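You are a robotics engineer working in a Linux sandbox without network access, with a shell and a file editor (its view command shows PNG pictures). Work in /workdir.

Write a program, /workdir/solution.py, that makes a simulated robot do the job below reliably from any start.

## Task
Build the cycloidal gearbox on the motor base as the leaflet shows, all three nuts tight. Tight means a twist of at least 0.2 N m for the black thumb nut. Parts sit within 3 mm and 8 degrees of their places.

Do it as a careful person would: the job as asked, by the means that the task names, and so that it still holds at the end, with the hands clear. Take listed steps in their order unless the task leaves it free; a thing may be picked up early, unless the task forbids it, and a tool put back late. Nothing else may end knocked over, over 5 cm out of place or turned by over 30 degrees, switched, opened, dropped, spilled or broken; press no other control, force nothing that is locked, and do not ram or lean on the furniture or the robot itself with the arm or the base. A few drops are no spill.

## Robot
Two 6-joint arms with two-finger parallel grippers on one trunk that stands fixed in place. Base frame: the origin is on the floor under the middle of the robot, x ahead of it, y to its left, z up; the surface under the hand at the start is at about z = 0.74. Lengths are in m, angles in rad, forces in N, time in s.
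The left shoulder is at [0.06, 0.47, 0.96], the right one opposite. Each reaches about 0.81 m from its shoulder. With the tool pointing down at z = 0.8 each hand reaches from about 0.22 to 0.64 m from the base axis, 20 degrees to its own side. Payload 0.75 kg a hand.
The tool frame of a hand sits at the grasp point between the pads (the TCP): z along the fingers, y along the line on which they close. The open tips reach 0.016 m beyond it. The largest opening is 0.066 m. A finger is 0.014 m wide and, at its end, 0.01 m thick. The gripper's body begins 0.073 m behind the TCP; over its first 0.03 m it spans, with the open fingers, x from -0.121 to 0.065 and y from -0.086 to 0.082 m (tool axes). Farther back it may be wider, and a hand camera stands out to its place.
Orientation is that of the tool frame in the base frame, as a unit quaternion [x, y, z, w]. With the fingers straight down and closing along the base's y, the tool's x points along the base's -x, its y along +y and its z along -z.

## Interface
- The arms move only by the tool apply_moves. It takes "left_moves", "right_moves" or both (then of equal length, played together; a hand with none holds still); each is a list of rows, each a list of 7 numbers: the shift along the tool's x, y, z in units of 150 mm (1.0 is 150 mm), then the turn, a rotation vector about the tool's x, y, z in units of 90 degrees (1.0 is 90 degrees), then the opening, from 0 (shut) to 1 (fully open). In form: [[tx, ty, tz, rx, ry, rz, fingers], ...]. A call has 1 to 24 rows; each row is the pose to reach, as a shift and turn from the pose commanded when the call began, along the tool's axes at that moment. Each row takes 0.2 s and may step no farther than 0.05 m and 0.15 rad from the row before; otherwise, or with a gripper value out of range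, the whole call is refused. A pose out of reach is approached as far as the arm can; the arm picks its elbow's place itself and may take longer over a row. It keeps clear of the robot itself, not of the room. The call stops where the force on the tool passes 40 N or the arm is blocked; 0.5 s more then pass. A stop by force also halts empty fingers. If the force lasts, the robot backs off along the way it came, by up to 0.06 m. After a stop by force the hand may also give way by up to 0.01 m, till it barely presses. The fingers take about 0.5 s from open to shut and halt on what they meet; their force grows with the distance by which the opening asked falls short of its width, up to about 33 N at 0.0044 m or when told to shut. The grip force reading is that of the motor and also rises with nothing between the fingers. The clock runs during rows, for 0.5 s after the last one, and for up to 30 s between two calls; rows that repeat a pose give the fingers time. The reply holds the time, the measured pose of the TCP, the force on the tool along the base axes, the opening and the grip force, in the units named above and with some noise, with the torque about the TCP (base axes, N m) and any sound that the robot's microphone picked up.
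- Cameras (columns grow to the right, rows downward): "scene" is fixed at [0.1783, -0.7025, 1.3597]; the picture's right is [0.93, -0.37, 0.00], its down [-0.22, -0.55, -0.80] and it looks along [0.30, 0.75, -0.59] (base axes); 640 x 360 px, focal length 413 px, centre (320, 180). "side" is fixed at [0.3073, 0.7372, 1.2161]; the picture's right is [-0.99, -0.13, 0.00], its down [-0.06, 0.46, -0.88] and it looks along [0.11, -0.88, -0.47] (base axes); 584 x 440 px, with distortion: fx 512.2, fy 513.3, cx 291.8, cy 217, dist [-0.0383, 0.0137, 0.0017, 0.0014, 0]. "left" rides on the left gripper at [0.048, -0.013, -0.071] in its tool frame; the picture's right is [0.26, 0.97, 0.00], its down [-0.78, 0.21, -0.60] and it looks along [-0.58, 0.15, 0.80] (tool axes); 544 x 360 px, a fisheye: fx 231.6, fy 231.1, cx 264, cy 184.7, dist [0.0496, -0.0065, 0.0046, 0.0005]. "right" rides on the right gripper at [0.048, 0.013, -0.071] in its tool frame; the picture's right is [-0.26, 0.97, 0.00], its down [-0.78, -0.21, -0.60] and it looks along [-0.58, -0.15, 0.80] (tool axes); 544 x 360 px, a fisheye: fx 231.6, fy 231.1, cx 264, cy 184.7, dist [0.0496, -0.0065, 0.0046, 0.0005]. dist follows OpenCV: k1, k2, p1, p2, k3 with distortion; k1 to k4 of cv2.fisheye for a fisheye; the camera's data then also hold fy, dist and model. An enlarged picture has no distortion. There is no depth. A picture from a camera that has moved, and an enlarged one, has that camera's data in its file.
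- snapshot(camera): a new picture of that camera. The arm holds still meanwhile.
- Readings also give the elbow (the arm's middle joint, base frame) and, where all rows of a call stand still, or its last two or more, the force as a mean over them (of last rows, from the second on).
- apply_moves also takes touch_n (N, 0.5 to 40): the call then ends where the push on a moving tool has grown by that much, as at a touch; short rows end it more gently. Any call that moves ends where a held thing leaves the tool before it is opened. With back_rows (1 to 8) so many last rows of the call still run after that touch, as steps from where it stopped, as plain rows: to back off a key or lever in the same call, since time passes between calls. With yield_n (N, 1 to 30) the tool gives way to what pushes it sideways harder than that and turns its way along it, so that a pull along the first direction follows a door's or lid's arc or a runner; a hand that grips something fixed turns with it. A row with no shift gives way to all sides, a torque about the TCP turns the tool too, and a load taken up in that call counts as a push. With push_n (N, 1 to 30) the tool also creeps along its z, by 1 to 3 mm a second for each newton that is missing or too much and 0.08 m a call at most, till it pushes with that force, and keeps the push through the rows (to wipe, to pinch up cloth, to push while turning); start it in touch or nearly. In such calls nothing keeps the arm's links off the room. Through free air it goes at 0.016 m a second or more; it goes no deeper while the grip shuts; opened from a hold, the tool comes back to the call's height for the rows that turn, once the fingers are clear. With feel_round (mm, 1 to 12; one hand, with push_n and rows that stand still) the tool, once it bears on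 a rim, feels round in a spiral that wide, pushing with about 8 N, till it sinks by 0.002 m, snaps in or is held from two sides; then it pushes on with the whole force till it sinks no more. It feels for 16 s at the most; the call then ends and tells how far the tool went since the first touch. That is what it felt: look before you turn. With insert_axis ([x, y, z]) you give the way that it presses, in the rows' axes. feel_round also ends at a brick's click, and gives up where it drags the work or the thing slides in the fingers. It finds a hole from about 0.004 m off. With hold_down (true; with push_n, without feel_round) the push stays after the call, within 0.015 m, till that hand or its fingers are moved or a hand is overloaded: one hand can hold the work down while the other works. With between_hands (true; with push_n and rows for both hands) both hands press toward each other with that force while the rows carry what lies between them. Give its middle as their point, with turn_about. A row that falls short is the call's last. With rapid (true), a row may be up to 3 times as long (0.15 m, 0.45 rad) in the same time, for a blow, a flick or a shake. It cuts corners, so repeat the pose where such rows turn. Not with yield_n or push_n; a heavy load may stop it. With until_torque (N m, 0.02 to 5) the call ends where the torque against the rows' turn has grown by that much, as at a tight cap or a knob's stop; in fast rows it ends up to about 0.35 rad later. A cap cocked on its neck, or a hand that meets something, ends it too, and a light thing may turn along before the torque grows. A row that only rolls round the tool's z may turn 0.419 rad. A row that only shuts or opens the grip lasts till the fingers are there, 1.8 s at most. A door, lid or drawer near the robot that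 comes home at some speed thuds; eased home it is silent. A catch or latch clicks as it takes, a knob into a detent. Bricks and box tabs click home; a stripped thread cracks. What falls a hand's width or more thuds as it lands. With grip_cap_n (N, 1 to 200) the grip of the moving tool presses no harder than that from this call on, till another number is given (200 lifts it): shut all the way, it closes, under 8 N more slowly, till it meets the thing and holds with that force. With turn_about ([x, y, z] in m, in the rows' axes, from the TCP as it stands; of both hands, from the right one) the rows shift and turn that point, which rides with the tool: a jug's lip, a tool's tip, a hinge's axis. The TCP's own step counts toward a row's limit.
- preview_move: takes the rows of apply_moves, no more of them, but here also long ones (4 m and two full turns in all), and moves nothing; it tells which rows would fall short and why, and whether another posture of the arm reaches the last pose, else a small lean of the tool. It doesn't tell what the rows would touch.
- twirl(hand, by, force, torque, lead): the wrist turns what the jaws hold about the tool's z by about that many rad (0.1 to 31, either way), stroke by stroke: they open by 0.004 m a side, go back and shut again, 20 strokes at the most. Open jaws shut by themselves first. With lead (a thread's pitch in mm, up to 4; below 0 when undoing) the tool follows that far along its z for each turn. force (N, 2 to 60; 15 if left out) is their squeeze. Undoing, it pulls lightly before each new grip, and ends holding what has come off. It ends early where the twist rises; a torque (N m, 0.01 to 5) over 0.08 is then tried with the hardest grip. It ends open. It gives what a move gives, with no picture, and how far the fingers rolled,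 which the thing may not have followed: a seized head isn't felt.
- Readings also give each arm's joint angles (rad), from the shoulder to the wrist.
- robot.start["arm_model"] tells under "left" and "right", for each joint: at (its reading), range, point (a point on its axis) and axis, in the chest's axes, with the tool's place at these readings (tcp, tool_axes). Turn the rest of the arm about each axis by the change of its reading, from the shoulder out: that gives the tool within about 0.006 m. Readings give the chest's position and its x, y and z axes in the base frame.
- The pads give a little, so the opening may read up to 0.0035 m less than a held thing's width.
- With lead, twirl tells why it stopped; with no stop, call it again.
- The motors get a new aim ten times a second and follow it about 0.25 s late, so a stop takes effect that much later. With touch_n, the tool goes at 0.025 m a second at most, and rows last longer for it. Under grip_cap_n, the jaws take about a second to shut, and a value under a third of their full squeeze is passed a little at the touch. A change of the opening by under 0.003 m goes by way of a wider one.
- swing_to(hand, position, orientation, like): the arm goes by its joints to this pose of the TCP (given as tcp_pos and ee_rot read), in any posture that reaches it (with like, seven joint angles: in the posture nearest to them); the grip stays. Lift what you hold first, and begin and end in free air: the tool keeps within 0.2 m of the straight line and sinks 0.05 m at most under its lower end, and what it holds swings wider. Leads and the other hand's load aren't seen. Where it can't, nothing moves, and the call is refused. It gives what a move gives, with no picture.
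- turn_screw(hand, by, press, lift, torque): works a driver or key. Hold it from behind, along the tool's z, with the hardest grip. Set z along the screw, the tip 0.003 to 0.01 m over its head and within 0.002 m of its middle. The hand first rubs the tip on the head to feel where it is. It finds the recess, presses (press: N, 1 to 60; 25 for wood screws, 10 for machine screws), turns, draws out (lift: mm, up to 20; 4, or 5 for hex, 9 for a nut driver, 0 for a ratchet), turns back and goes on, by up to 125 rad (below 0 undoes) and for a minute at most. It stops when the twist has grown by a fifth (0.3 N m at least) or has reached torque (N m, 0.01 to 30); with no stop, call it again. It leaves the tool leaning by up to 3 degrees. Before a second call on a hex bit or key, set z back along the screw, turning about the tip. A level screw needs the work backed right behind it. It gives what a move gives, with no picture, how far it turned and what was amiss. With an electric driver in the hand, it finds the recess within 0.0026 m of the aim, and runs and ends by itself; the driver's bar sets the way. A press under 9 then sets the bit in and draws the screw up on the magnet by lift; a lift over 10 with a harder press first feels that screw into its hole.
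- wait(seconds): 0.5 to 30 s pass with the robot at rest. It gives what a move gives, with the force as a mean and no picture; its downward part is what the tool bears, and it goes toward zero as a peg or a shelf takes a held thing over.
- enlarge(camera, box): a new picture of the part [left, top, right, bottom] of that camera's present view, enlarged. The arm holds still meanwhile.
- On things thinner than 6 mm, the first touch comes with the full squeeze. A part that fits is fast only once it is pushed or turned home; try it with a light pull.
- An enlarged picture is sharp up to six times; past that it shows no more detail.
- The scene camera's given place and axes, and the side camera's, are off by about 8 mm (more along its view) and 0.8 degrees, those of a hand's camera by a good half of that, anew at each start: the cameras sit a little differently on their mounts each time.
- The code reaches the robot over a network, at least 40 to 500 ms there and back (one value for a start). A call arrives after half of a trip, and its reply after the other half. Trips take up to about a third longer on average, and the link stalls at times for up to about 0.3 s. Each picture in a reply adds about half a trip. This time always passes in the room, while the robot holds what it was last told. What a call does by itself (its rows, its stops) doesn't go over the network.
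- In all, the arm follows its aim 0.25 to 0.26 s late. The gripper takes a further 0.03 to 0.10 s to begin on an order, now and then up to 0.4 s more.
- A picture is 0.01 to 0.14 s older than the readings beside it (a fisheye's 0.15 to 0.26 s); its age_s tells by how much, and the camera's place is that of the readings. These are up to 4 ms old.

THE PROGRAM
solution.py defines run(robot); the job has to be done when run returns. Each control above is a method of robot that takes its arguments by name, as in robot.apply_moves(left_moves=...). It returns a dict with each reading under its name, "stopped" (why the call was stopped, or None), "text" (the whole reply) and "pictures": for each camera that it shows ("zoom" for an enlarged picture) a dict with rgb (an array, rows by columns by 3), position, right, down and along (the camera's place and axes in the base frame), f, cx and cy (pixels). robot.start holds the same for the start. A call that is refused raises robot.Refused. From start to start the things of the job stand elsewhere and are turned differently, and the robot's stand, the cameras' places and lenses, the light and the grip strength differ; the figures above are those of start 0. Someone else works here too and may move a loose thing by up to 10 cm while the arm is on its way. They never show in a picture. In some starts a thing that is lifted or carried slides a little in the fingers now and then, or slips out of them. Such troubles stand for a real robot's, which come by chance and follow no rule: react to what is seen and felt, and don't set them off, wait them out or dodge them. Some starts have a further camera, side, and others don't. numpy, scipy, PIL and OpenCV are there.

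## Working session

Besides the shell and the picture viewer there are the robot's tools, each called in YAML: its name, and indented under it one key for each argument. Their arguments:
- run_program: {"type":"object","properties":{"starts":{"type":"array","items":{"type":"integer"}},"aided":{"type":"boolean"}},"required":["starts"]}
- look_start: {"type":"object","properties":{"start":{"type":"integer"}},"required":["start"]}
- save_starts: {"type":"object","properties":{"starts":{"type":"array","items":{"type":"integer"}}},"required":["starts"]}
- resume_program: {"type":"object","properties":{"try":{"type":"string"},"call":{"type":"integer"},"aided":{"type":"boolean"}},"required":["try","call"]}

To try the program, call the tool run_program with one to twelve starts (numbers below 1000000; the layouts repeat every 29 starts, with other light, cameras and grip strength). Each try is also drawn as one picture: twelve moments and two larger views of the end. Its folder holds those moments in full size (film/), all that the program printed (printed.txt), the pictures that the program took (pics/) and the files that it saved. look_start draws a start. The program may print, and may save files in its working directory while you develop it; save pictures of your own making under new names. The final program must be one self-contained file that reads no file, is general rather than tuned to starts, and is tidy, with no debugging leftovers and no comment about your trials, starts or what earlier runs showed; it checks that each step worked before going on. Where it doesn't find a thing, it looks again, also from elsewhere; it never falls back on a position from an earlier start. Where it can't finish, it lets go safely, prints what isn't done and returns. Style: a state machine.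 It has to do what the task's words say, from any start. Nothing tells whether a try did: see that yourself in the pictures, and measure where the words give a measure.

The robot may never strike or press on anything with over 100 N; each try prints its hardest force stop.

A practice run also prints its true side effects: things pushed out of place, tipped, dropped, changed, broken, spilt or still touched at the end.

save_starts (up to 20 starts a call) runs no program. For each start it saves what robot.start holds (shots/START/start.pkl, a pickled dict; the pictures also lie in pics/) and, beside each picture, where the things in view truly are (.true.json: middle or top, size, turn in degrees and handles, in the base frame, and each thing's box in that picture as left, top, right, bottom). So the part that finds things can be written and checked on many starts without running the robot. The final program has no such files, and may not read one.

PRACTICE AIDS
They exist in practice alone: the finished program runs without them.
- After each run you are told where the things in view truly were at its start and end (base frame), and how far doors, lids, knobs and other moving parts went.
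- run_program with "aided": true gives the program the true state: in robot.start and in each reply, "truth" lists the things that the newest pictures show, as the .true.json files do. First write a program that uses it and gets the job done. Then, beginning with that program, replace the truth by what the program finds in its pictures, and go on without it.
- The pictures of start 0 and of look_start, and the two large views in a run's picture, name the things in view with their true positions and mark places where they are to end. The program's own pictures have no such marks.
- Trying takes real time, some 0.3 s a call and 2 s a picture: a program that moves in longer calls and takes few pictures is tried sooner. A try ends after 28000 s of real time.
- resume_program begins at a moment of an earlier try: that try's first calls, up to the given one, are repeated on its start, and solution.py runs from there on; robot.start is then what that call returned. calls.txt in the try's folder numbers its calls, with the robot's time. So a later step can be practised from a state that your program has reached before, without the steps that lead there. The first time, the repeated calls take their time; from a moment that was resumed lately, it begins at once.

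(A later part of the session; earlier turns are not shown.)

```bash
cd /workdir && cat build.sh && wc -l src/*.py && cat src/a_core.py src/b_vision.py
```

```text
#!/bin/bash
cd /workdir; cat src/[a-h]_*.py devlog.py $1 > solution.py; python3 -m py_compile solution.py
  148 src/a_core.py
  258 src/b_vision.py
  204 src/c_shapes.py
  318 src/d_arm.py
  160 src/e_find.py
  181 src/f_plan.py
  460 src/g_job.py
 1729 total
import copy
import itertools

import cv2
import numpy as np
from scipy.optimize import least_squares, linear_sum_assignment, minimize
from scipy.spatial import ConvexHull
from scipy.spatial.transform import Rotation

MM = 0.001
UP = np.array([0.0, 0.0, 1.0])
TABLE = 0.74


# ---------------------------------------------------------------- rigid motions

def turn(vector):
    return cv2.Rodrigues(np.asarray(vector, float))[0]


def turn_of(matrix):
    return Rotation.from_matrix(matrix).as_rotvec()


def rot_y(angle):
    c, s = np.cos(angle), np.sin(angle)
    return np.array([[c, 0, s], [0, 1, 0], [-s, 0, c]])


def rot_z(angle):
    c, s = np.cos(angle), np.sin(angle)
    return np.array([[c, -s, 0], [s, c, 0], [0, 0, 1]])


def polar(radius, angle):
    return np.stack([radius * np.cos(angle), radius * np.sin(angle)], -1)


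def wrap(angle, period=2 * np.pi):
    return (angle + period / 2) % period - period / 2


def length(vectors):
    return np.linalg.norm(vectors, axis=-1)


class Pose:
    """A place p and axes R. a @ b chains two poses, a(points) maps points."""

    def __init__(self, p=(0, 0, 0), R=np.eye(3)):
        self.p, self.R = np.array(p, float), R

    def __matmul__(self, other):
        return Pose(self(other.p), self.R @ other.R)

    def __call__(self, points):
        return np.asarray(points) @ self.R.T + self.p

    def inverse(self):
        return Pose(-self.p @ self.R, self.R.T)

    def shifted(self, shift):
        return Pose(self.p + shift, self.R)

    def nudged(self, step):
        """Shifted by step[:3] and turned about its own origin by step[3:], in the outer axes."""
        return Pose(self.p + step[:3], turn(step[3:]) @ self.R)

    def minus(self, other):
        return np.r_[self.p - other.p, turn_of(self.R @ other.R.T)]

    @property
    def yaw(self):
        return np.arctan2(self.R[1, 0] - self.R[0, 1], self.R[0, 0] + self.R[1, 1])

    @property
    def lean(self):
        return np.arccos(np.clip(self.R[2, 2], -1, 1))


# ---------------------------------------------------------------- kinematics

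SIDES = {"left": 1, "right": -1}
UPPER_ARM, FOREARM, HAND = np.array([0.05955, 0, 0.3]), 0.3, 0.1998
ELBOW_BEND = np.arctan2(UPPER_ARM[0], UPPER_ARM[2])
POINTING_DOWN = np.diag([-1.0, 1.0, -1.0])


def chain(shoulder, q):
    """Tool pose, a point on each joint's axis, and the axes."""
    waist = rot_z(q[0])
    upper = waist @ rot_y(q[1])
    fore = upper @ rot_y(q[2])
    rolled = fore @ rot_z(q[3])
    hand = rolled @ rot_y(q[4]) @ rot_z(q[5])
    elbow = shoulder + upper @ UPPER_ARM
    wrist = elbow + fore[:, 2] * FOREARM
    points = np.array([shoulder, shoulder, elbow, wrist, wrist, wrist])
    axes = np.array([UP, upper[:, 1], upper[:, 1], fore[:, 2], rolled[:, 1], hand[:, 2]])
    return Pose(wrist + hand[:, 2] * HAND, hand), points, axes


def jacobian(shoulder, q):
    tool, points, axes = chain(shoulder, q)
    return np.vstack([np.cross(axes, tool.p - points).T, axes.T])


def solve_joints(shoulder, tool):
    """The elbow-up joint angles for a tool pose, or None where it is out of reach."""
    wrist = tool.p - tool.R[:, 2] * HAND - shoulder
    upper = length(UPPER_ARM)
    cosine = (wrist @ wrist - upper ** 2 - FOREARM ** 2) / (2 * upper * FOREARM)
    if abs(cosine) > 1:
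        return None
    bend = np.arccos(cosine)
    waist = np.arctan2(wrist[1], wrist[0])
    lift = (np.arctan2(length(wrist[:2]), wrist[2]) - ELBOW_BEND
            - np.arctan2(FOREARM * np.sin(bend), upper + FOREARM * cosine))
    elbow = bend + ELBOW_BEND
    m = (rot_z(waist) @ rot_y(lift + elbow)).T @ tool.R
    return np.array([waist, lift, elbow, np.arctan2(m[1, 2], m[0, 2]),
                     np.arccos(np.clip(m[2, 2], -1, 1)), np.arctan2(m[2, 1], -m[2, 0])])


def gravity_torques(q):
    """Rough torque of the links' weight at each joint."""
    tool, points, axes = chain(np.zeros(3), q)
    links = ((8, points[2] / 2, 2), (9, (points[2] + points[3]) / 2, 3), (9, points[3] + 0.09 * tool.R[:, 2], 6))
    torques = np.zeros(6)
    for weight, centre, joints in links:
        arm = centre - points[:joints]
        torques[:joints] += weight * (arm[:, 0] * axes[:joints, 1] - arm[:, 1] * axes[:joints, 0])
    return torques


def leaning(heading, tilt, spin=0.0):
    """Tool axes with the fingers tilted from straight down toward a heading."""
    return rot_z(heading) @ rot_y(-tilt) @ POINTING_DOWN @ rot_z(spin)


def camera_mount(side):
    along = np.array([-0.5772, 0.1532 * side, 0.8021])
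    along /= length(along)
    right = np.array([0.2558 * side, 0.9667, 0.0])
    right -= along * (along @ right)
    right /= length(right)
    return Pose([0.0481, -0.01275 * side, -0.0709], np.array([right, np.cross(along, right), along]).T)


# ---------------------------------------------------------------- pictures

def picture_pose(picture):
    u, _, v = np.linalg.svd(np.array([picture["right"], picture["down"], picture["along"]], float).T)
    return Pose(picture["position"], u @ v)


class View:
    """A picture with its lens and the pose that it was taken from."""

    def __init__(self, picture, pose):
        self.pose = pose
        self.rgb = np.ascontiguousarray(picture["rgb"])
        self.size = np.array(self.rgb.shape[1::-1])
        self.focal = np.array([picture["f"], picture.get("fy") or picture["f"]])
        self.centre = np.array([picture["cx"], picture["cy"]]) - 0.5
        self.fisheye = picture.get("model") == "fisheye"
        self.dist = picture.get("dist")
        self.covered = np.zeros(self.rgb.shape[:2], np.uint8)
        self.blurs = {}

    def tones(self, blur=0.8):
        """The logarithm of the colours, in which an edge is as strong in shade as in light."""
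        if blur not in self.blurs:
            self.blurs[blur] = cv2.GaussianBlur(np.log(self.rgb.astype(np.float32) + 12), (0, 0), blur)
        return self.blurs[blur]

    def project(self, points):
        c = (np.asarray(points) - self.pose.p) @ self.pose.R
        if self.fisheye:
            off = np.maximum(np.hypot(c[..., 0], c[..., 1]), 1e-9)
            angle = np.arctan2(off, c[..., 2])
            bent = angle * np.polyval(np.r_[self.dist[::-1], 1], angle * angle)
            return self.centre + self.focal * c[..., :2] * (bent / off)[..., None]
        return self.centre + self.focal * c[..., :2] / np.maximum(c[..., 2:], 1e-4)

    def scale(self, point):
        """Pixels to the metre at a point."""
        return self.focal[0] / length(point - self.pose.p)

    def sample(self, image, pixels):
        flat = np.clip(pixels, -9, 9999).astype(np.float32).reshape(-1, 2)
        padded = np.resize(flat, (-(-len(flat) // 512), 512, 2))
        values = cv2.remap(image, padded, None, cv2.INTER_LINEAR, borderMode=cv2.BORDER_REPLICATE)
        return values.reshape(-1, *image.shape[2:])[:len(flat)].reshape(pixels.shape[:-1] + image.shape[2:])

    def shows(self, pixels):
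        inside = ((pixels > 3) & (pixels < self.size - 4)).all(-1)
        if self.fisheye:
            inside &= length(pixels - self.centre) < 1.13 * self.focal[0]
        return inside & (self.sample(self.covered, pixels) == 0)

    def cover(self, points, margin=3):
        """Marks the outline of these points as hiding what lies behind it."""
        ahead = (points - self.pose.p) @ self.pose.R[:, 2] > 0.005
        if ahead.sum() > 2:
            hull = cv2.convexHull(np.clip(self.project(points[ahead]), -9999, 9999).astype(np.int32))
            cv2.fillConvexPoly(self.covered, hull, 255)
            cv2.polylines(self.covered, [hull], True, 255, 2 * margin)


# ---------------------------------------------------------------- shapes made of edges

def hidden(points, eye, solids):
    """Which points an upright cylinder (x, y, radius, foot, top) hides from the eye."""
    if not len(solids):
        return np.zeros(len(points), bool)
    solids = np.asarray(solids)[:, None]
    ray = eye - points
    rise = np.where(abs(ray[:, 2]) < 1e-9, 1e-9, ray[:, 2])
    a, b = (np.clip((solids[..., k] - points[:, 2]) / rise, 0, 1) for k in (3, 4))
    low, high = np.minimum(a, b), np.maximum(a, b)
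    gap = solids[..., :2] - points[:, :2]
    nearest = np.clip((gap * ray[:, :2]).sum(-1) / ((ray[:, :2] ** 2).sum(-1) + 1e-12), low, high)
    return ((high > low + 1e-6) & (length(gap - nearest[..., None] * ray[:, :2]) < solids[..., 2])).any(0)


def placed(cylinders, pose):
    """Upright cylinders, moved to a pose."""
    return [np.r_[pose([x, y, 0])[:2], radius, pose.p[2] + foot, pose.p[2] + top] for x, y, radius, foot, top in cylinders]


class Shape:
    """The creases and round walls of a thing. It is described in mm and kept in m."""

    def __init__(self, spacing=1.2):
        self.spacing = spacing
        self.creases = np.zeros((0, 4, 3))
        self.walls = []
        self.solids = []

    def add(self, points, tangents, face, other_face):
        rows = np.stack(np.broadcast_arrays(points * MM, tangents, face, other_face), 1)
        self.creases = np.concatenate([self.creases, rows])
        return self

    def turned(self, profile, at=(0, 0), arc=(0, 2 * np.pi)):
        """A lathe profile of (radius, height), up the outside and inward. Its ends are no edges."""
        profile = np.array(profile, float)
        steps = np.diff(profile, axis=0)
        normals = steps[:, ::-1] * [1, -1] / length(steps)[:, None]
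        for k, (radius, z) in enumerate(profile[1:-1]):
            count = max(10, int((arc[1] - arc[0]) * radius / self.spacing))
            out = np.c_[polar(1, arc[0] + (np.arange(count) + 0.5) * (arc[1] - arc[0]) / count), np.zeros(count)]
            self.add(out * radius + [*at, z], np.cross(UP, out), *(out * n[0] + UP * n[1] for n in normals[k:k + 2]))
        for (r0, z0), (r1, z1) in zip(profile, profile[1:]):
            if r0 == r1 and z1 > z0:
                self.walls.append(np.array([*at, r0, z0, z1]) * MM)
                self.solid(at, r0, z0, z1)
        return self

    def solid(self, at, radius, foot, top):
        self.solids.append(np.array([*at, radius - 0.3, foot + 0.2, top - 0.2]) * MM)
        return self

    def line(self, a, b, face, other_face):
        a, b = np.array(a, float), np.array(b, float)
        count = max(1, int(length(b - a) / self.spacing))
        share = (np.arange(count)[:, None] + 0.5) / count
        return self.add(a + share * (b - a), (b - a) / length(b - a), face, other_face)

    def prism(self, outline, foot, top, upright_edges=False):
        """An anticlockwise outline, drawn up from foot to top."""
        ahead = np.roll(outline, -1, 0)
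        faces = np.cross(np.c_[ahead - outline, np.zeros(len(outline))], UP)
        faces /= length(faces)[:, None]
        for k, (a, b) in enumerate(zip(outline, ahead)):
            self.line([*a, foot], [*b, foot], faces[k], -UP).line([*a, top], [*b, top], faces[k], UP)
            if upright_edges:
                self.line([*a, foot + 1], [*a, top - 1], faces[k], faces[k - 1])
        return self

    def include(self, other, pose):
        """Takes in another shape that stands upright at a pose."""
        creases = other.creases @ pose.R.T
        creases[:, 0] += pose.p
        self.creases = np.concatenate([self.creases, creases])
        self.walls += placed(other.walls, pose)
        self.solids += placed(other.solids, pose)
        return self

    def edges(self, eye):
        """Points on the edges seen from the eye, their tangents, and a number for each."""
        points, tangents = self.creases[:, 0], self.creases[:, 1]
        ray = eye - points
        seen = (self.creases[:, 2:] * ray[:, None]).sum(-1).max(1) > 0.08 * length(ray)
        for x, y, radius, foot, top in self.walls:
            toward = eye[:2] - [x, y]
            count = max(1, int((top - foot) / MM / self.spacing))
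            heights = foot + (np.arange(count) + 0.5) / count * (top - foot)
            for sign in (1, -1):
                angle = np.arctan2(toward[1], toward[0]) + sign * np.arccos(min(radius / length(toward), 1))
                points = np.r_[points, np.c_[np.tile([x, y] + polar(radius, angle), (count, 1)), heights]]
                tangents = np.r_[tangents, np.tile(UP, (count, 1))]
                seen = np.r_[seen, np.full(count, length(toward) > 1.5 * radius)]
        numbers = np.nonzero(seen)[0]
        numbers = numbers[~hidden(points[numbers], eye, self.solids)]
        return points[numbers], tangents[numbers], numbers


# ---------------------------------------------------------------- fitting shapes to pictures

def outline_in(view, shape, pose, solids=()):
    """Where the shape's visible edges fall in a view: points, pixels, normals and numbers."""
    points, tangents, numbers = shape.edges(pose.inverse()(view.pose.p))
    points = pose(points)
    pixels = view.project(points)
    along = view.project(points + 1e-4 * tangents @ pose.R.T) - pixels
    normals = along[:, ::-1] * [-1, 1] / np.maximum(length(along), 1e-9)[:, None]
    keep = ~hidden(points, view.pose.p, solids)
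    if len(points):
        keep &= view.shows(pixels)
    return points[keep], pixels[keep], normals[keep], numbers[keep]


def edges_across(view, pixels, normals, reach, count=5):
    """The strongest edges along each normal: their distances in pixels and their weights."""
    steps = np.arange(-reach - 1, reach + 1.01, 0.5)
    lanes = np.array([-1.5, 0, 1.5])[:, None, None, None] * (normals[:, ::-1] * [-1, 1])[:, None]
    profile = view.sample(view.tones(), pixels[:, None] + steps[:, None] * normals[:, None] + lanes).mean(0)
    slope = np.sqrt(((profile[:, 2:] - profile[:, :-2]) ** 2).mean(-1))
    before, here, after = slope[:, :-2], slope[:, 1:-1], slope[:, 2:]
    places = steps[2:-2] + 0.25 * np.clip((before - after) / np.minimum(before - 2 * here + after, -1e-9), -1, 1)
    peaks = here * ((here >= before) & (here > after))
    best = np.argsort(-peaks, 1)[:, :count]
    peaks = np.take_along_axis(peaks, best, 1)
    weights = peaks ** 3 / (peaks ** 3 + 0.015 ** 3) * np.sqrt(np.minimum(peaks / 0.08, 1))
    return np.take_along_axis(places, best, 1), weights


class Fit:
    """A shape's pose refined on the edges in some views, from a guess with known spreads.

    score is the share of the visible edges that were found, information what they tell of the pose."""

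    def __init__(self, shape, views, guess, spread, widths=(1.5, 0.8, 0.4, 0.2), solids=()):
        self.pose, self.score, self.count, self.information = guess, 0.0, 0, np.zeros((6, 6))
        prior = np.diag(1 / np.square(spread)) if np.ndim(spread) == 1 else spread
        for width in widths:
            rows = [row for view in views for row in self.measure(view, shape, width * MM, solids)]
            if not rows:
                return
            slopes, places, weights, sigmas = (np.concatenate(column) for column in zip(*rows))
            drift, step = self.pose.minus(guess), np.zeros(6)
            for _ in range(12):
                belief = weights * np.exp(-0.5 * ((places - (slopes @ step)[:, None]) / sigmas[:, None]) ** 2)
                belief /= belief.sum(1, keepdims=True) + 0.1
                scaled = slopes / (2 * sigmas[:, None]) ** 2
                self.information = (scaled * belief.sum(1)[:, None]).T @ slopes
                step = np.linalg.solve(self.information + prior, scaled.T @ (belief * places).sum(1) - prior @ drift)
            self.pose = self.pose.nudged(step)
            self.score, self.count = belief.sum(1).mean(), len(belief)

    def measure(self, view, shape, width, solids):
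        points, pixels, normals, _ = outline_in(view, shape, self.pose, solids)
        if len(points) >= 4:
            sigma = max(0.6, width * view.scale(self.pose.p))
            places, weights = edges_across(view, pixels, normals, int(3 * sigma) + 2)
            shifts = np.stack([((view.project(points + 1e-5 * axis) - pixels) * normals).sum(1) / 1e-5
                               for axis in np.eye(3)], 1)
            yield np.c_[shifts, np.cross(points - self.pose.p, shifts)], places, weights, np.full(len(points), sigma)


def edge_votes(view, shape, pose, shifts, width, solids=(), most=150):
    """For each shift of the pose: the sum of edge strength under the shape's edges, and their count."""
    points, _, normals, _ = outline_in(view, shape, pose, solids)
    if len(points) < 4:
        return np.zeros(len(shifts)), np.zeros(len(shifts))
    pick = np.unique(np.linspace(0, len(points) - 1, most).astype(int))
    blur = round(float(np.clip(width * view.scale(pose.p), 0.8, 6)) * 2) / 2
    pixels = view.project(points[pick] + shifts[:, None])
    across = normals[pick] * blur
    tones = view.tones(blur)
    rise = view.sample(tones, pixels + across) - view.sample(tones, pixels - across)
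    run = view.sample(tones, pixels + across[:, ::-1] * [-1, 1]) - view.sample(tones, pixels - across[:, ::-1] * [-1, 1])
    rise, run = (rise ** 2).mean(-1), (run ** 2).mean(-1)
    shown = view.shows(pixels)
    return ((rise - run) / (rise + run + 0.04 ** 2) * shown).sum(1), shown.sum(1)


def grid(reach, step):
    """Level shifts that fill a disc."""
    line = np.arange(-int(reach / step), int(reach / step) + 1) * step
    shifts = np.stack(np.meshgrid(line, line, [0.0]), -1).reshape(-1, 3)
    return shifts[length(shifts) <= reach + 1e-9]


def scan(shape, views, poses, shifts, width, solids=()):
    """The best of the poses under each of the shifts, and its score."""
    best = (-1.0, poses[0])
    for pose in poses:
        votes, counts = np.sum([edge_votes(view, shape, pose, shifts, width, solids) for view in views], 0)
        scores = votes / (np.maximum(counts, 0.7 * counts.max()) + 5)
        if scores.max() > best[0]:
            best = (scores.max(), pose.shifted(shifts[scores.argmax()]))
    return best[1], best[0]
```

```bash
cd /workdir && cat src/c_shapes.py src/d_arm.py
```

```text
# ---------------------------------------------------------------- the gearbox (mm)

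PLATE = 0.064
HOLES = polar(33.0, np.arange(7) * 2 * np.pi / 7 - np.pi / 2)
POSTS = polar(58.0, np.arange(3) * 2 * np.pi / 3)
LOBES = np.arange(6) * np.pi / 3
ECCENTRIC = 2.0
ALWAYS = np.array([1.0, 0.0, -1.0])


def base_shape():
    shape = Shape(2.0).turned([(0, -13.7), (68.2, -13.7), (68.2, -0.6), (67.6, 0), (0, 0)])
    shape.turned([(0, -63.6), (68, -63.6), (68, -63)])
    for hole in HOLES:
        shape.turned([(8, 0), (6.35, 0), (5.15, -1.4), (5.15, -9)], hole)
    for post in POSTS:
        shape.prism(post + polar(5.9, LOBES), 0, 27.5, upright_edges=True).solid(post, 5.3, 0, 27.5)
        shape.turned([(2.9, 29), (2.9, 45)], post)
    return shape.turned([(4, 1), (4, 15)]).turned([(2.3, 18), (2.3, 29)])


def roller_shape():
    return Shape(0.8).turned([(3.75, 0), (4.97, 1.3), (4.97, 35.7), (3.75, 37), (0, 37)])


def cam_shape():
    """The flat of its bore faces +x, and the bore is shifted that way."""
    shape = Shape(0.6).turned([(8, 0), (8.9, 1), (8.9, 20.9), (7.9, 22), (0, 22)])
    corner = np.arccos(3.4 / 5.25)
    ends = polar(5.25, np.array([-corner, corner])) + [ECCENTRIC, 0]
    shape.turned([(7, 22), (5.25, 22), (0, 21)], (ECCENTRIC, 0), (corner, 2 * np.pi - corner))
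    return shape.line([*ends[0], 22], [*ends[1], 22], UP, UP)


def disc_shape():
    """A lobe points along +x."""
    angles = np.arange(144) * np.pi / 72
    shape = Shape().prism(polar(27.4 + 1.96 * np.cos(6 * angles) - 0.24 * np.cos(12 * angles), angles), 0.7, 9.7)
    shape.solid((0, 0), 25, 0, 10).turned([(13, 10), (11.9, 10), (11.9, 21.8), (9.3, 21.8), (9.3, 15)])
    for hole in polar(18.5, LOBES):
        shape.turned([(9, 9.7), (4.95, 9.7), (4.95, 5)], hole)
    return shape


def flange_shape():
    """A pin stands on +x."""
    shape = Shape().turned([(0, 20.7), (23, 20.7), (23, 24.7), (9.95, 25), (9.95, 54.5), (8.5, 56), (0, 56)])
    for pin in polar(18.5, LOBES):
        shape.turned([(1.5, 0), (2.5, 1), (2.5, 20.5)], pin)
    return shape


def cover_shape():
    """A corner points along +x. The plate is clear, so that its lower edges show all round."""
    outline = []
    for post in POSTS:
        heading = np.arctan2(post[1], post[0])
        outline += [*(post + polar(9.7, heading + np.linspace(-0.95, 0.95, 9))), polar(41.9, heading + np.pi / 3)]
    shape = Shape(1.5).prism(np.array(outline), 0, 6)
    shape.creases[:, 3] = UP
    for post in POSTS:
        shape.turned([(9, 6), (3.6, 6), (3.6, 2)], post).turned([(9, 0), (5.3, 0), (0, 0)], post)
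    return shape.turned([(30, 6), (17.8, 6), (17.8, 19.6), (10.8, 20), (10.8, 6)])


def nut_shape():
    return Shape(0.8).turned([(0, 0.4), (7.4, 0.4), (7.4, 6.8), (12.8, 6.8), (12.8, 16.2), (3.3, 16.6), (3.3, 10)])


def rings(drums, spacing=0.007):
    """Points on the tops and sides of upright cylinders."""
    points = []
    for x, y, radius, foot, top in drums:
        for r in np.arange(radius, 0, -0.012):
            count = int(2 * np.pi * r / spacing) + 4
            ring = [x, y] + polar(r, np.arange(count) * 2 * np.pi / count)
            heights = np.linspace(top, foot, int((top - foot) / spacing) + 2)[:5] if r == radius else [top]
            points += [np.c_[ring, np.full(count, z)] for z in heights]
    return np.concatenate(points)


class Kind:
    """A kind of part. Given in mm: its bulk as upright cylinders, and where the fingertips grip it.

    symmetry is how many of its turns look alike, 0 for a round part. tint is its tone less the table's, and
    clarity the least strength of its edges from afar."""

    def __init__(self, name, shape, drums, grip_radius, grip_height, symmetry, tint, clarity):
        self.name, self.shape, self.symmetry = name, shape, symmetry
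        self.tint, self.clarity = np.array(tint), clarity
        self.points = rings(np.array(drums) * MM)
        self.radius, self.height = length(self.points[:, :2]).max(), self.points[:, 2].max()
        self.grip_width, self.grip_height = 2 * grip_radius * MM, grip_height * MM
        self.size = max(self.radius, self.height / 2)

    def middle(self, pose):
        return pose(UP * self.height / 2)

    def spins(self, step):
        """Turns about its axis that show it in every way."""
        return [Pose(R=rot_z(angle)) for angle in np.arange(0, 2 * np.pi / (self.symmetry or 1000), step)]


BASE = base_shape()
BASE_DRUMS = np.array([(0, 0, 68, -PLATE / MM, 0), (0, 0, 4, 0, 31)]
                      + [(*post, radius, 0, top) for post in POSTS for radius, top in ((6, 28), (3, 47))]) * MM
COVER_DRUMS = ([(0, 0, 42, 0, 6), (0, 0, 18, 6, 20)]
               + [(*post * share, radius, 0, 6) for post in POSTS for share, radius in ((0.65, 22), (1, 10))])
CAM = Kind("cam", cam_shape(), [(0, 0, 9, 0, 22)], 9, 11, 1, (-0.35, -0.55, -1.2), 0.56)
ROLLER = Kind("roller", roller_shape(), [(0, 0, 5, 0, 37)], 5, 24, 0, (-0.33, -0.33, -0.33), 0.29)
DISC = Kind("disc", disc_shape(), [(0, 0, 29.3, 0, 10), (0, 0, 12, 10, 22)], 12, 13.5, 6, (-1.1, -0.5, -0.9), 0.48)
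FLANGE = Kind("flange", flange_shape(), [(0, 0, 23, 0, 25), (0, 0, 10, 25, 56)], 10, 41, 6, (-0.55, -0.9, -0.2), 0.3)
COVER = Kind("cover", cover_shape(), COVER_DRUMS, 18, 10, 3, (-1.0, -1.0, -1.0), 0.32)
NUT = Kind("nut", nut_shape(), [(0, 0, 13, 0, 16.5)], 13, 8, 0, (-1.0, -1.0, -1.0), 0.6)
KINDS = (COVER, DISC, FLANGE, CAM, NUT, ROLLER)


class Thing:
    """A part at a pose."""

    def __init__(self, kind, pose):
        self.kind, self.pose = kind, pose

    def points(self):
        return self.pose(self.kind.points)

    def ball(self, margin):
        return self.kind.middle(self.pose), self.kind.size + margin


class Seat:
    """Where a part belongs on the base. Given in mm: the height at which it first meets something, and from how
    far above its place it drops in by itself."""

    def __init__(self, kind, place, height, entry, drop=2.5, yaw=0.0):
        self.kind, self.entry, self.drop = kind, entry * MM, drop * MM
        self.pose = Pose(np.r_[place, height] * MM, rot_z(yaw))


def leaflet_steps():
    """The seats in the leaflet's order. Within a step the order is free."""
    return [[Seat(CAM, (0, -ECCENTRIC), 0, 31, yaw=np.pi / 2)],
            [Seat(ROLLER, hole, -10, 0, drop=5.5) for hole in HOLES],
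            [Seat(DISC, (0, -ECCENTRIC), 0, 27)],
            [Seat(FLANGE, (0, 0), 2, 22)],
            [Seat(COVER, (0, 0), 28, 58)],
            [Seat(NUT, post, 40, 47) for post in POSTS]]


# In m: a tight nut's height over the base, and its thread's pitch.
NUT_HOME, NUT_PITCH = 0.034, 0.001


def standing(place, yaw):
    """The pose of a base that stands on the table."""
    return Pose([place[0], place[1], TABLE + PLATE], rot_z(yaw))


# ---------------------------------------------------------------- the gripper (mm, tool axes)

TIP = np.array([2.0, 0.0, 16.0])
SPAN = 0.066


def finger_section(depth, width, side):
    """The corners of a finger's cross-section, so far behind its tip."""
    back, front = -2.5 - 0.334 * depth, 7.6 + 0.204 * depth
    inner, outer = width / MM / 2 + 0.09 * depth, width / MM / 2 + 1.7 + 0.428 * depth
    return np.array([[x, side * y, TIP[2] - depth] for x in (back, front) for y in (inner, outer)])


def fingers_shape(width):
    shape = Shape(1.0)
    for side in (1, -1):
        tip, root = finger_section(0, width, side), finger_section(30, width, side)
        for a, b in ((tip[0], tip[2]), (tip[0], root[0]), (tip[3], root[3])):
            shape.line(a, b, ALWAYS, ALWAYS)
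    return shape


def finger_hull(width, side):
    return np.r_[finger_section(0, width, side), finger_section(50, width, side)] * MM


def finger_hulls(width):
    """Convex pieces, in m, that together hold both fingers."""
    for side in (1, -1):
        yield finger_hull(width, side)
        inner, outer = side * (width / MM / 2 + 4), side * (width / MM / 2 + 25)
        yield np.array([[x, y, z] for x, z in ((-20, -32), (19, -32), (31, -43), (31, -53), (21, -72), (-21, -72), (-28, -50))
                        for y in (inner, outer)]) * MM


def box_corners(xs, ys, zs):
    return np.array([[x, y, z] for x in xs for y in ys for z in zs]) * MM


# The fingers' rail, the camera, the housing opposite it, and the wrist.
BODY = [np.r_[box_corners((-20, 20), (-76, 76), (-72, -98)), box_corners((-36, 34), (-50, 50), (-94, -98))],
        box_corners((20, 67), (-24, 24), (-71, -95)), box_corners((-115, -30), (-28, 28), (-85, -135)),
        box_corners((-38, 32), (-32, 32), (-98, -240))]
# Points all over the open hand.
SKIN = np.unique([(a + b) / 2 for piece in [*finger_hulls(SPAN), *BODY] for a in piece for b in piece], axis=0)


# ---------------------------------------------------------------- one arm

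class Trouble(Exception):
    """A step did not go as it should."""


class Arm:
    """One arm: its readings, a model of their errors, and moves that allow for joint friction."""

    LOW = np.array([-3.0, -1.75, 0.32, -2.9, 0.1, -2.98])
    HIGH = np.array([3.0, 1.215, 2.9, 2.9, 2.15, 2.98])
    MARGIN = np.array([0.14, 0.025, 0.14, 0.14, 0.1, 0.14])
    # The root's shift and turn, joint offsets, sag under gravity, the camera's shift and turn.
    ERROR_SPREAD = np.r_[[0.003] * 3, 0.004, 0.004, 0.03, 0.02, 0.02, [0.05] * 3,
                         0.001, 0.002, 0.005, 0.005, [0.006] * 3, [0.008] * 3]
    # How far the command leads a joint whose angle grows or shrinks, and the part that grows with its load.
    LEAD = np.array([[2, -1, 0, 3, 2, 3], [-2, -14, 0, -3, -5, -3]]) / 1000
    LEAD_BY_LOAD = np.array([[0, -0.5, 0, 0, 0, 0], [0, -3.5, -3.0, 0, 0, 0]]) / 1000
    CRUISE = 0.94
    # The front and the top of the trunk's deck, which the robot keeps its hands clear of.
    DECK = np.array([0.18, 0.833])

    def __init__(self, robot, name):
        self.robot, self.name, self.side = robot, name, SIDES[name]
        self.signs = np.array([-self.side, 1, 1, -self.side, 1, -self.side])
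        self.shoulder = np.add(robot.start["chest position"], robot.start["arm_model"][name]["point"][1])
        self.lens = robot.start["pictures"][name]
        self.errors = np.zeros(len(self.ERROR_SPREAD))
        self.sightings = []
        self.opening = 1.0
        self.parked = False
        self.read(robot.start)
        self.aim = self.q.copy()

    # Readings and their errors.

    def read(self, reply):
        """Takes the joint angles from a reply, refined by the more exact reading of the tool's pose."""
        q = np.array(reply[self.name + "_joint angles"])[[0, 1, 3, 4, 5, 6]] * self.signs
        tool = Pose(reply[self.name + "_tcp_pos"], Rotation.from_quat(reply[self.name + "_ee_rot"]).as_matrix())
        weights = np.repeat([6.0, 0.75], 3)
        slopes = jacobian(self.shoulder, q) * weights[:, None]
        gap = tool.minus(chain(self.shoulder, q)[0]) * weights
        self.q = q + np.linalg.solve(slopes.T @ slopes + np.eye(6), slopes.T @ gap)
        self.width = reply[self.name + "_width"]
        self.torque = np.array(reply[self.name + "_ft_torque"])
        self.fell_short = "out of reach" in reply["text"]
        if reply.get("stopped"):
            raise Trouble(reply["stopped"])

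    def grips(self, width):
        return abs(self.width + 0.001 - width) < 0.0035

    def twist(self):
        """The twist that resists a clockwise turn of what the hand grips, by the lesser of two readings."""
        axis = self.tool.R[:, 2]
        return min(self.torque[2], self.torque @ axis / axis[2])

    def offsets(self, q, errors):
        return np.r_[0, errors[6:11]] + np.r_[0, errors[11:15], 0] * gravity_torques(q)

    def root(self, errors):
        return Pose(self.shoulder).nudged(errors[:6])

    def tool_at(self, q, errors=None):
        errors = self.errors if errors is None else errors
        return self.root(errors) @ chain(np.zeros(3), q + self.offsets(q, errors))[0]

    def mount(self, errors=None):
        return camera_mount(self.side).nudged((self.errors if errors is None else errors)[15:])

    @property
    def tool(self):
        return self.tool_at(self.q)

    def joints_for(self, tool):
        """The readings at which the tool truly has this pose, or None where the arm cannot take it."""
        q = solve_joints(np.zeros(3), self.root(self.errors).inverse() @ tool)
        if q is None:
            return None
        q = wrap(q - self.offsets(q, self.errors))
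        return q if (q > self.LOW).all() and (q < self.HIGH).all() else None

    def strain(self, tool):
        """How awkward a pose is: steeply more near the deck, without end near a joint's limit or a stretched elbow."""
        q = self.joints_for(tool)
        if q is None or (q < self.LOW + self.MARGIN).any() or (q > self.HIGH - self.MARGIN).any():
            return np.inf
        excess = np.array([q[1] - 1.05, 0.95 - q[2], abs(q[3]), 0.6 - q[4], abs(q[5])])
        gaps = chain(self.shoulder, q)[0](SKIN)[:, ::2] - self.DECK
        gap = (length(np.maximum(gaps, 0)) + np.minimum(gaps.max(1), 0)).min()
        return np.maximum(excess, 0) ** 2 @ [30, 3, 0.3, 4, 0.03] + np.exp(min((0.008 - gap) / 0.003, 9))

    def heading(self, point):
        return np.arctan2(*(point - self.shoulder)[1::-1])

    def within_reach(self, tool):
        """The joints for this pose, drawn toward the shoulder as far as need be."""
        inward = -np.r_[polar(1, self.heading(tool.p)), 0]
        for distance in np.arange(0, 0.4, 0.003):
            q = self.joints_for(tool.shifted(inward * distance))
            if q is not None:
                return q
        raise Trouble("the %s arm cannot take a pose" % self.name)

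    def note(self, view, fit, landmark):
        """Keeps a sighting of the base, or of the fingers, for the calibration."""
        axes = np.kron(np.eye(2), view.pose.R)
        floor = np.diag(np.repeat([2e-4, 1e-3], 3) ** 2)
        spread = np.linalg.inv(axes.T @ fit.information @ axes + np.eye(6)) + floor
        weights = np.linalg.cholesky(np.linalg.inv(spread)).T
        self.sightings.append((view.q, landmark, view.pose.inverse() @ fit.pose, weights))

    def sighted(self, landmark):
        return sum(sighting[1] == landmark for sighting in self.sightings)

    def misfits(self, errors, base):
        """How far each sighting is from what these errors imply, in its own spreads."""
        camera = self.mount(errors).inverse()
        rows = [errors / self.ERROR_SPREAD]
        for q, landmark, seen, weights in self.sightings:
            thing = self.tool_at(q, errors).inverse() @ base if landmark == "base" else Pose()
            rows.append(weights @ (camera @ thing).minus(seen))
        return np.concatenate(rows)

    # Pictures.

    def photograph(self, *balls):
        """An enlargement that holds these (centre, radius) balls, or with none the camera's whole view."""
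        reply = (self.robot.enlarge(camera=self.name, box=self.frame(balls)) if balls
                 else self.robot.snapshot(camera=self.name))
        picture, = reply["pictures"].values()
        view = View(picture, Pose())
        view.q, view.width = self.q, self.width
        view.turn = turn_of((chain(self.shoulder, self.q)[0] @ camera_mount(self.side)).R.T @ picture_pose(picture).R)
        return self.register(view)

    def register(self, view):
        """Gives a view the pose that the error model now implies, and masks the fingers in it."""
        tool = self.tool_at(view.q)
        view.pose = tool @ self.mount() @ Pose(R=turn(view.turn if length(view.turn) > 0.01 else np.zeros(3)))
        view.covered[:] = 0
        for hull in finger_hulls(view.width):
            view.cover(tool(hull))
        return view

    def between_fingers(self, view):
        """The view for what lies wholly between the fingers: only the one on the camera's side can hide that."""
        view = copy.copy(view)
        view.covered = np.zeros_like(view.covered)
        view.cover(self.tool(finger_hull(view.width, -self.side)), 2)
        return view

    def frame(self, balls):
        lens = View(self.lens, self.tool @ self.mount())
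        points = np.concatenate([centre + radius * np.r_[lens.pose.R.T, -lens.pose.R.T] for centre, radius in balls])
        pixels = np.clip(lens.project(points), 0, lens.size)
        low, high = pixels.min(0), pixels.max(0)
        half = min(max((high - low).max() / 2 + 3, 35), 150)
        middle = np.clip((low + high) / 2, half, lens.size - half)
        return [int(v) for v in np.r_[middle - half, middle + half]]

    def gaze(self, eye, target, lower=0.0):
        """The tool pose that has the camera at eye and the target just over the gap between the fingertips."""
        ray, gap = np.subtract(target, eye), UP * 0.03 - self.mount().p
        tilt = np.arctan2(length(ray[:2]), -ray[2]) - np.arctan2(-gap[0], gap[2]) + lower
        level = leaning(0, tilt) @ gap
        return self.eye_at(eye, leaning(np.arctan2(ray[1], ray[0]) - np.arctan2(level[1], max(level[0], 0.04)), tilt))

    def eye_at(self, eye, axes):
        return Pose(eye - axes @ self.mount().p, axes)

    # Commands.

    def play(self, steps, openings, **options):
        """Sends poses, given from the commanded one, as the rows of one call."""
        rows = [[*(step[:3] / 0.15), *(step[3:] / (np.pi / 2)), opening] for step, opening in zip(steps, openings)]
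        self.parked, self.opening = False, openings[-1]
        self.read(self.robot.apply_moves(**{self.name + "_moves": np.array(rows).tolist()}, **options))

    def send(self, aims):
        """Plays joint commands, with rows in between where a step would be too long."""
        aims = np.concatenate([self.divide(last, aim) for last, aim in zip([self.aim, *aims], aims)])
        for batch in np.array_split(aims, -(-len(aims) // 22)):
            start = chain(self.shoulder, self.aim)[0].inverse()
            steps = [(start @ chain(self.shoulder, aim)[0]).minus(Pose()) for aim in batch]
            self.play(steps, [self.opening] * len(steps))
            self.aim = batch[-1]
            if self.fell_short:
                raise Trouble("the %s arm falls short of a pose" % self.name)

    def divide(self, start, end):
        """The fewest even steps between two joint commands of which none is too long for a row."""
        for count in itertools.count(1):
            aims = np.linspace(start, end, count + 1)
            tools = [chain(self.shoulder, aim)[0] for aim in aims]
            steps = np.array([after.minus(before) for before, after in zip(tools, tools[1:])])
            if length(steps[:, :3]).max() < 0.047 and length(steps[:, 3:]).max() < 0.143:
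                return aims[1:]

    def swing(self, tool):
        """Goes through free air by the joints. This also makes the command known."""
        q = self.within_reach(tool)
        read = chain(self.shoulder, q)[0]
        self.read(self.robot.swing_to(hand=self.name, position=read.p.tolist(),
                                      orientation=Rotation.from_matrix(read.R).as_quat().tolist(),
                                      like=np.insert(q * self.signs, 2, 0.0).tolist()))
        self.aim = q

    def set_width(self, width, force=200):
        self.play([np.zeros(6)], [min(width / SPAN, 1.0)], grip_cap_n=force)

    def roll(self, angle):
        """Turns the last joint alone."""
        count = int(abs(angle) / 0.41) + 1
        self.play([np.r_[0, 0, 0, 0, 0, angle * (k + 1) / count] for k in range(count)], [self.opening] * count)
        self.aim = self.aim + np.eye(6)[5] * angle

    # Moves.

    def leads(self, q):
        return self.LEAD + self.LEAD_BY_LOAD * gravity_torques(q)

    def steady(self):
        """Sets each command midway in its joint's friction, so that the arm does not creep."""
        self.send([self.q + self.leads(self.q).mean(0)])

    def sweep(self, poses):
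        """Moves the command as from the first of these tool poses through the others."""
        path = np.array([self.within_reach(pose) for pose in poses])
        self.send(list(path[1:] - path[0] + self.aim))

    def follow(self, path):
        """Moves through joint readings, each command leading its joint by the friction."""
        path = np.array([self.q, *path])
        ways, anchor, aims = np.full(6, -1), self.q, []
        for k, q in enumerate(path):
            toward = path[max(k, 1)]
            moving = abs(toward - anchor) > 4e-4
            ways, anchor = np.where(moving, toward < anchor, ways), np.where(moving, toward, anchor)
            aims.append(q + np.where(ways < 0, self.aim - self.q, self.leads(q)[ways, range(6)]))
        self.send(aims + aims[-1:])

    def line(self, start, goal, speed):
        """Joint readings along the straight way between two tool poses, at so many m/s."""
        way = goal.minus(start)
        count = int(max(length(way[:3]), length(way[3:]) * 0.15) / (0.2 * speed)) + 1
        return [self.within_reach(start.nudged(way * (k + 1) / count)) for k in range(count)]

    def go(self, *legs):
        """Moves straight through (pose, speed) legs and returns by how much the last pose was missed."""
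        path, start = [], self.tool
        for goal, speed in legs:
            path, start = path + self.line(start, goal, speed), goal
        self.follow(path)
        return self.tool.minus(start)

    def descend(self, over, goal, speed):
        """Comes down on a pose by way of another one, and corrects a miss unless something is in the way."""
        miss = self.go((over, speed), (goal, 0.025))[:3]
        for _ in range(3):
            if length(miss) > 0.0025 and miss[2] < 0.004:
                miss = self.go((goal, 0.015))[:3]
        if length(miss) > 0.005 or miss[2] > 0.004:
            raise Trouble("the fingers of the %s hand do not get round the part" % self.name)

    def lift(self, height):
        self.go((self.tool.shifted(UP * height), 0.06))

    def travel(self, goal, height=CRUISE):
        """Goes up to a height, across by the joints, and down to a tool pose."""
        def raised(pose):
            return pose.shifted(UP * max(0.0, height - pose.p[2]))

        way = goal.minus(self.tool)
        if length(way[:2]) < 0.012 and length(way[3:]) < 0.2:
            height = max(goal.p[2], self.tool.p[2])
        brake = goal.shifted(UP * np.clip(height - goal.p[2], 0, 0.03))
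        for _ in range(2):
            path = self.line(self.tool, raised(self.tool), 0.12)
            end = self.within_reach(raised(goal))
            count = int(max(abs(end - path[-1]) / [0.07, 0.07, 0.08, 0.12, 0.12, 0.13])) + 2
            path += [self.within_reach(raised(self.tool_at(q))) for q in np.linspace(path[-1], end, count)[1:]]
            self.follow(path + self.line(self.tool_at(end), brake, 0.1) + self.line(brake, goal, 0.04))
            miss = self.tool.minus(self.tool_at(self.within_reach(goal)))
            if length(miss[:3] * [1, 1, 0.6]) < 0.009 and length(miss[3:]) < 0.05:
                return
            self.withdraw()
        raise Trouble("the %s arm does not arrive" % self.name)

    def withdraw(self):
        """Rises straight up without relying on the command, which is unknown after a stop, and resets it."""
        count = max(1, int((self.CRUISE + 0.02 - self.tool.p[2]) / 0.015))
        self.play([np.r_[UP @ self.tool.R * 0.015 * (k + 1), 0, 0, 0] for k in range(count)], [self.opening] * count)
        self.swing(self.tool.shifted(UP * 0.02))

    def rest_pose(self):
        return Pose([0.26, 0.42 * self.side, 1.06], leaning(-0.2 * self.side, 0))

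    def park(self):
        if not self.parked:
            self.travel(self.rest_pose(), 1.0)
            self.parked = True


def calibrate(arms, base):
    """Fits the arms' error models and the base's pose to all sightings. Returns that pose."""
    def misfits(x):
        return np.concatenate([arm.misfits(errors, standing(x[:2], x[2]))
                               for arm, errors in zip(arms, np.split(x[3:], len(arms)))])

    x = np.concatenate([base.p[:2], [base.yaw]] + [arm.errors for arm in arms])
    x = least_squares(misfits, x, x_scale=0.01, max_nfev=15).x
    for arm, errors in zip(arms, np.split(x[3:], len(arms))):
        arm.errors = errors
    return standing(x[:2], x[2])
```

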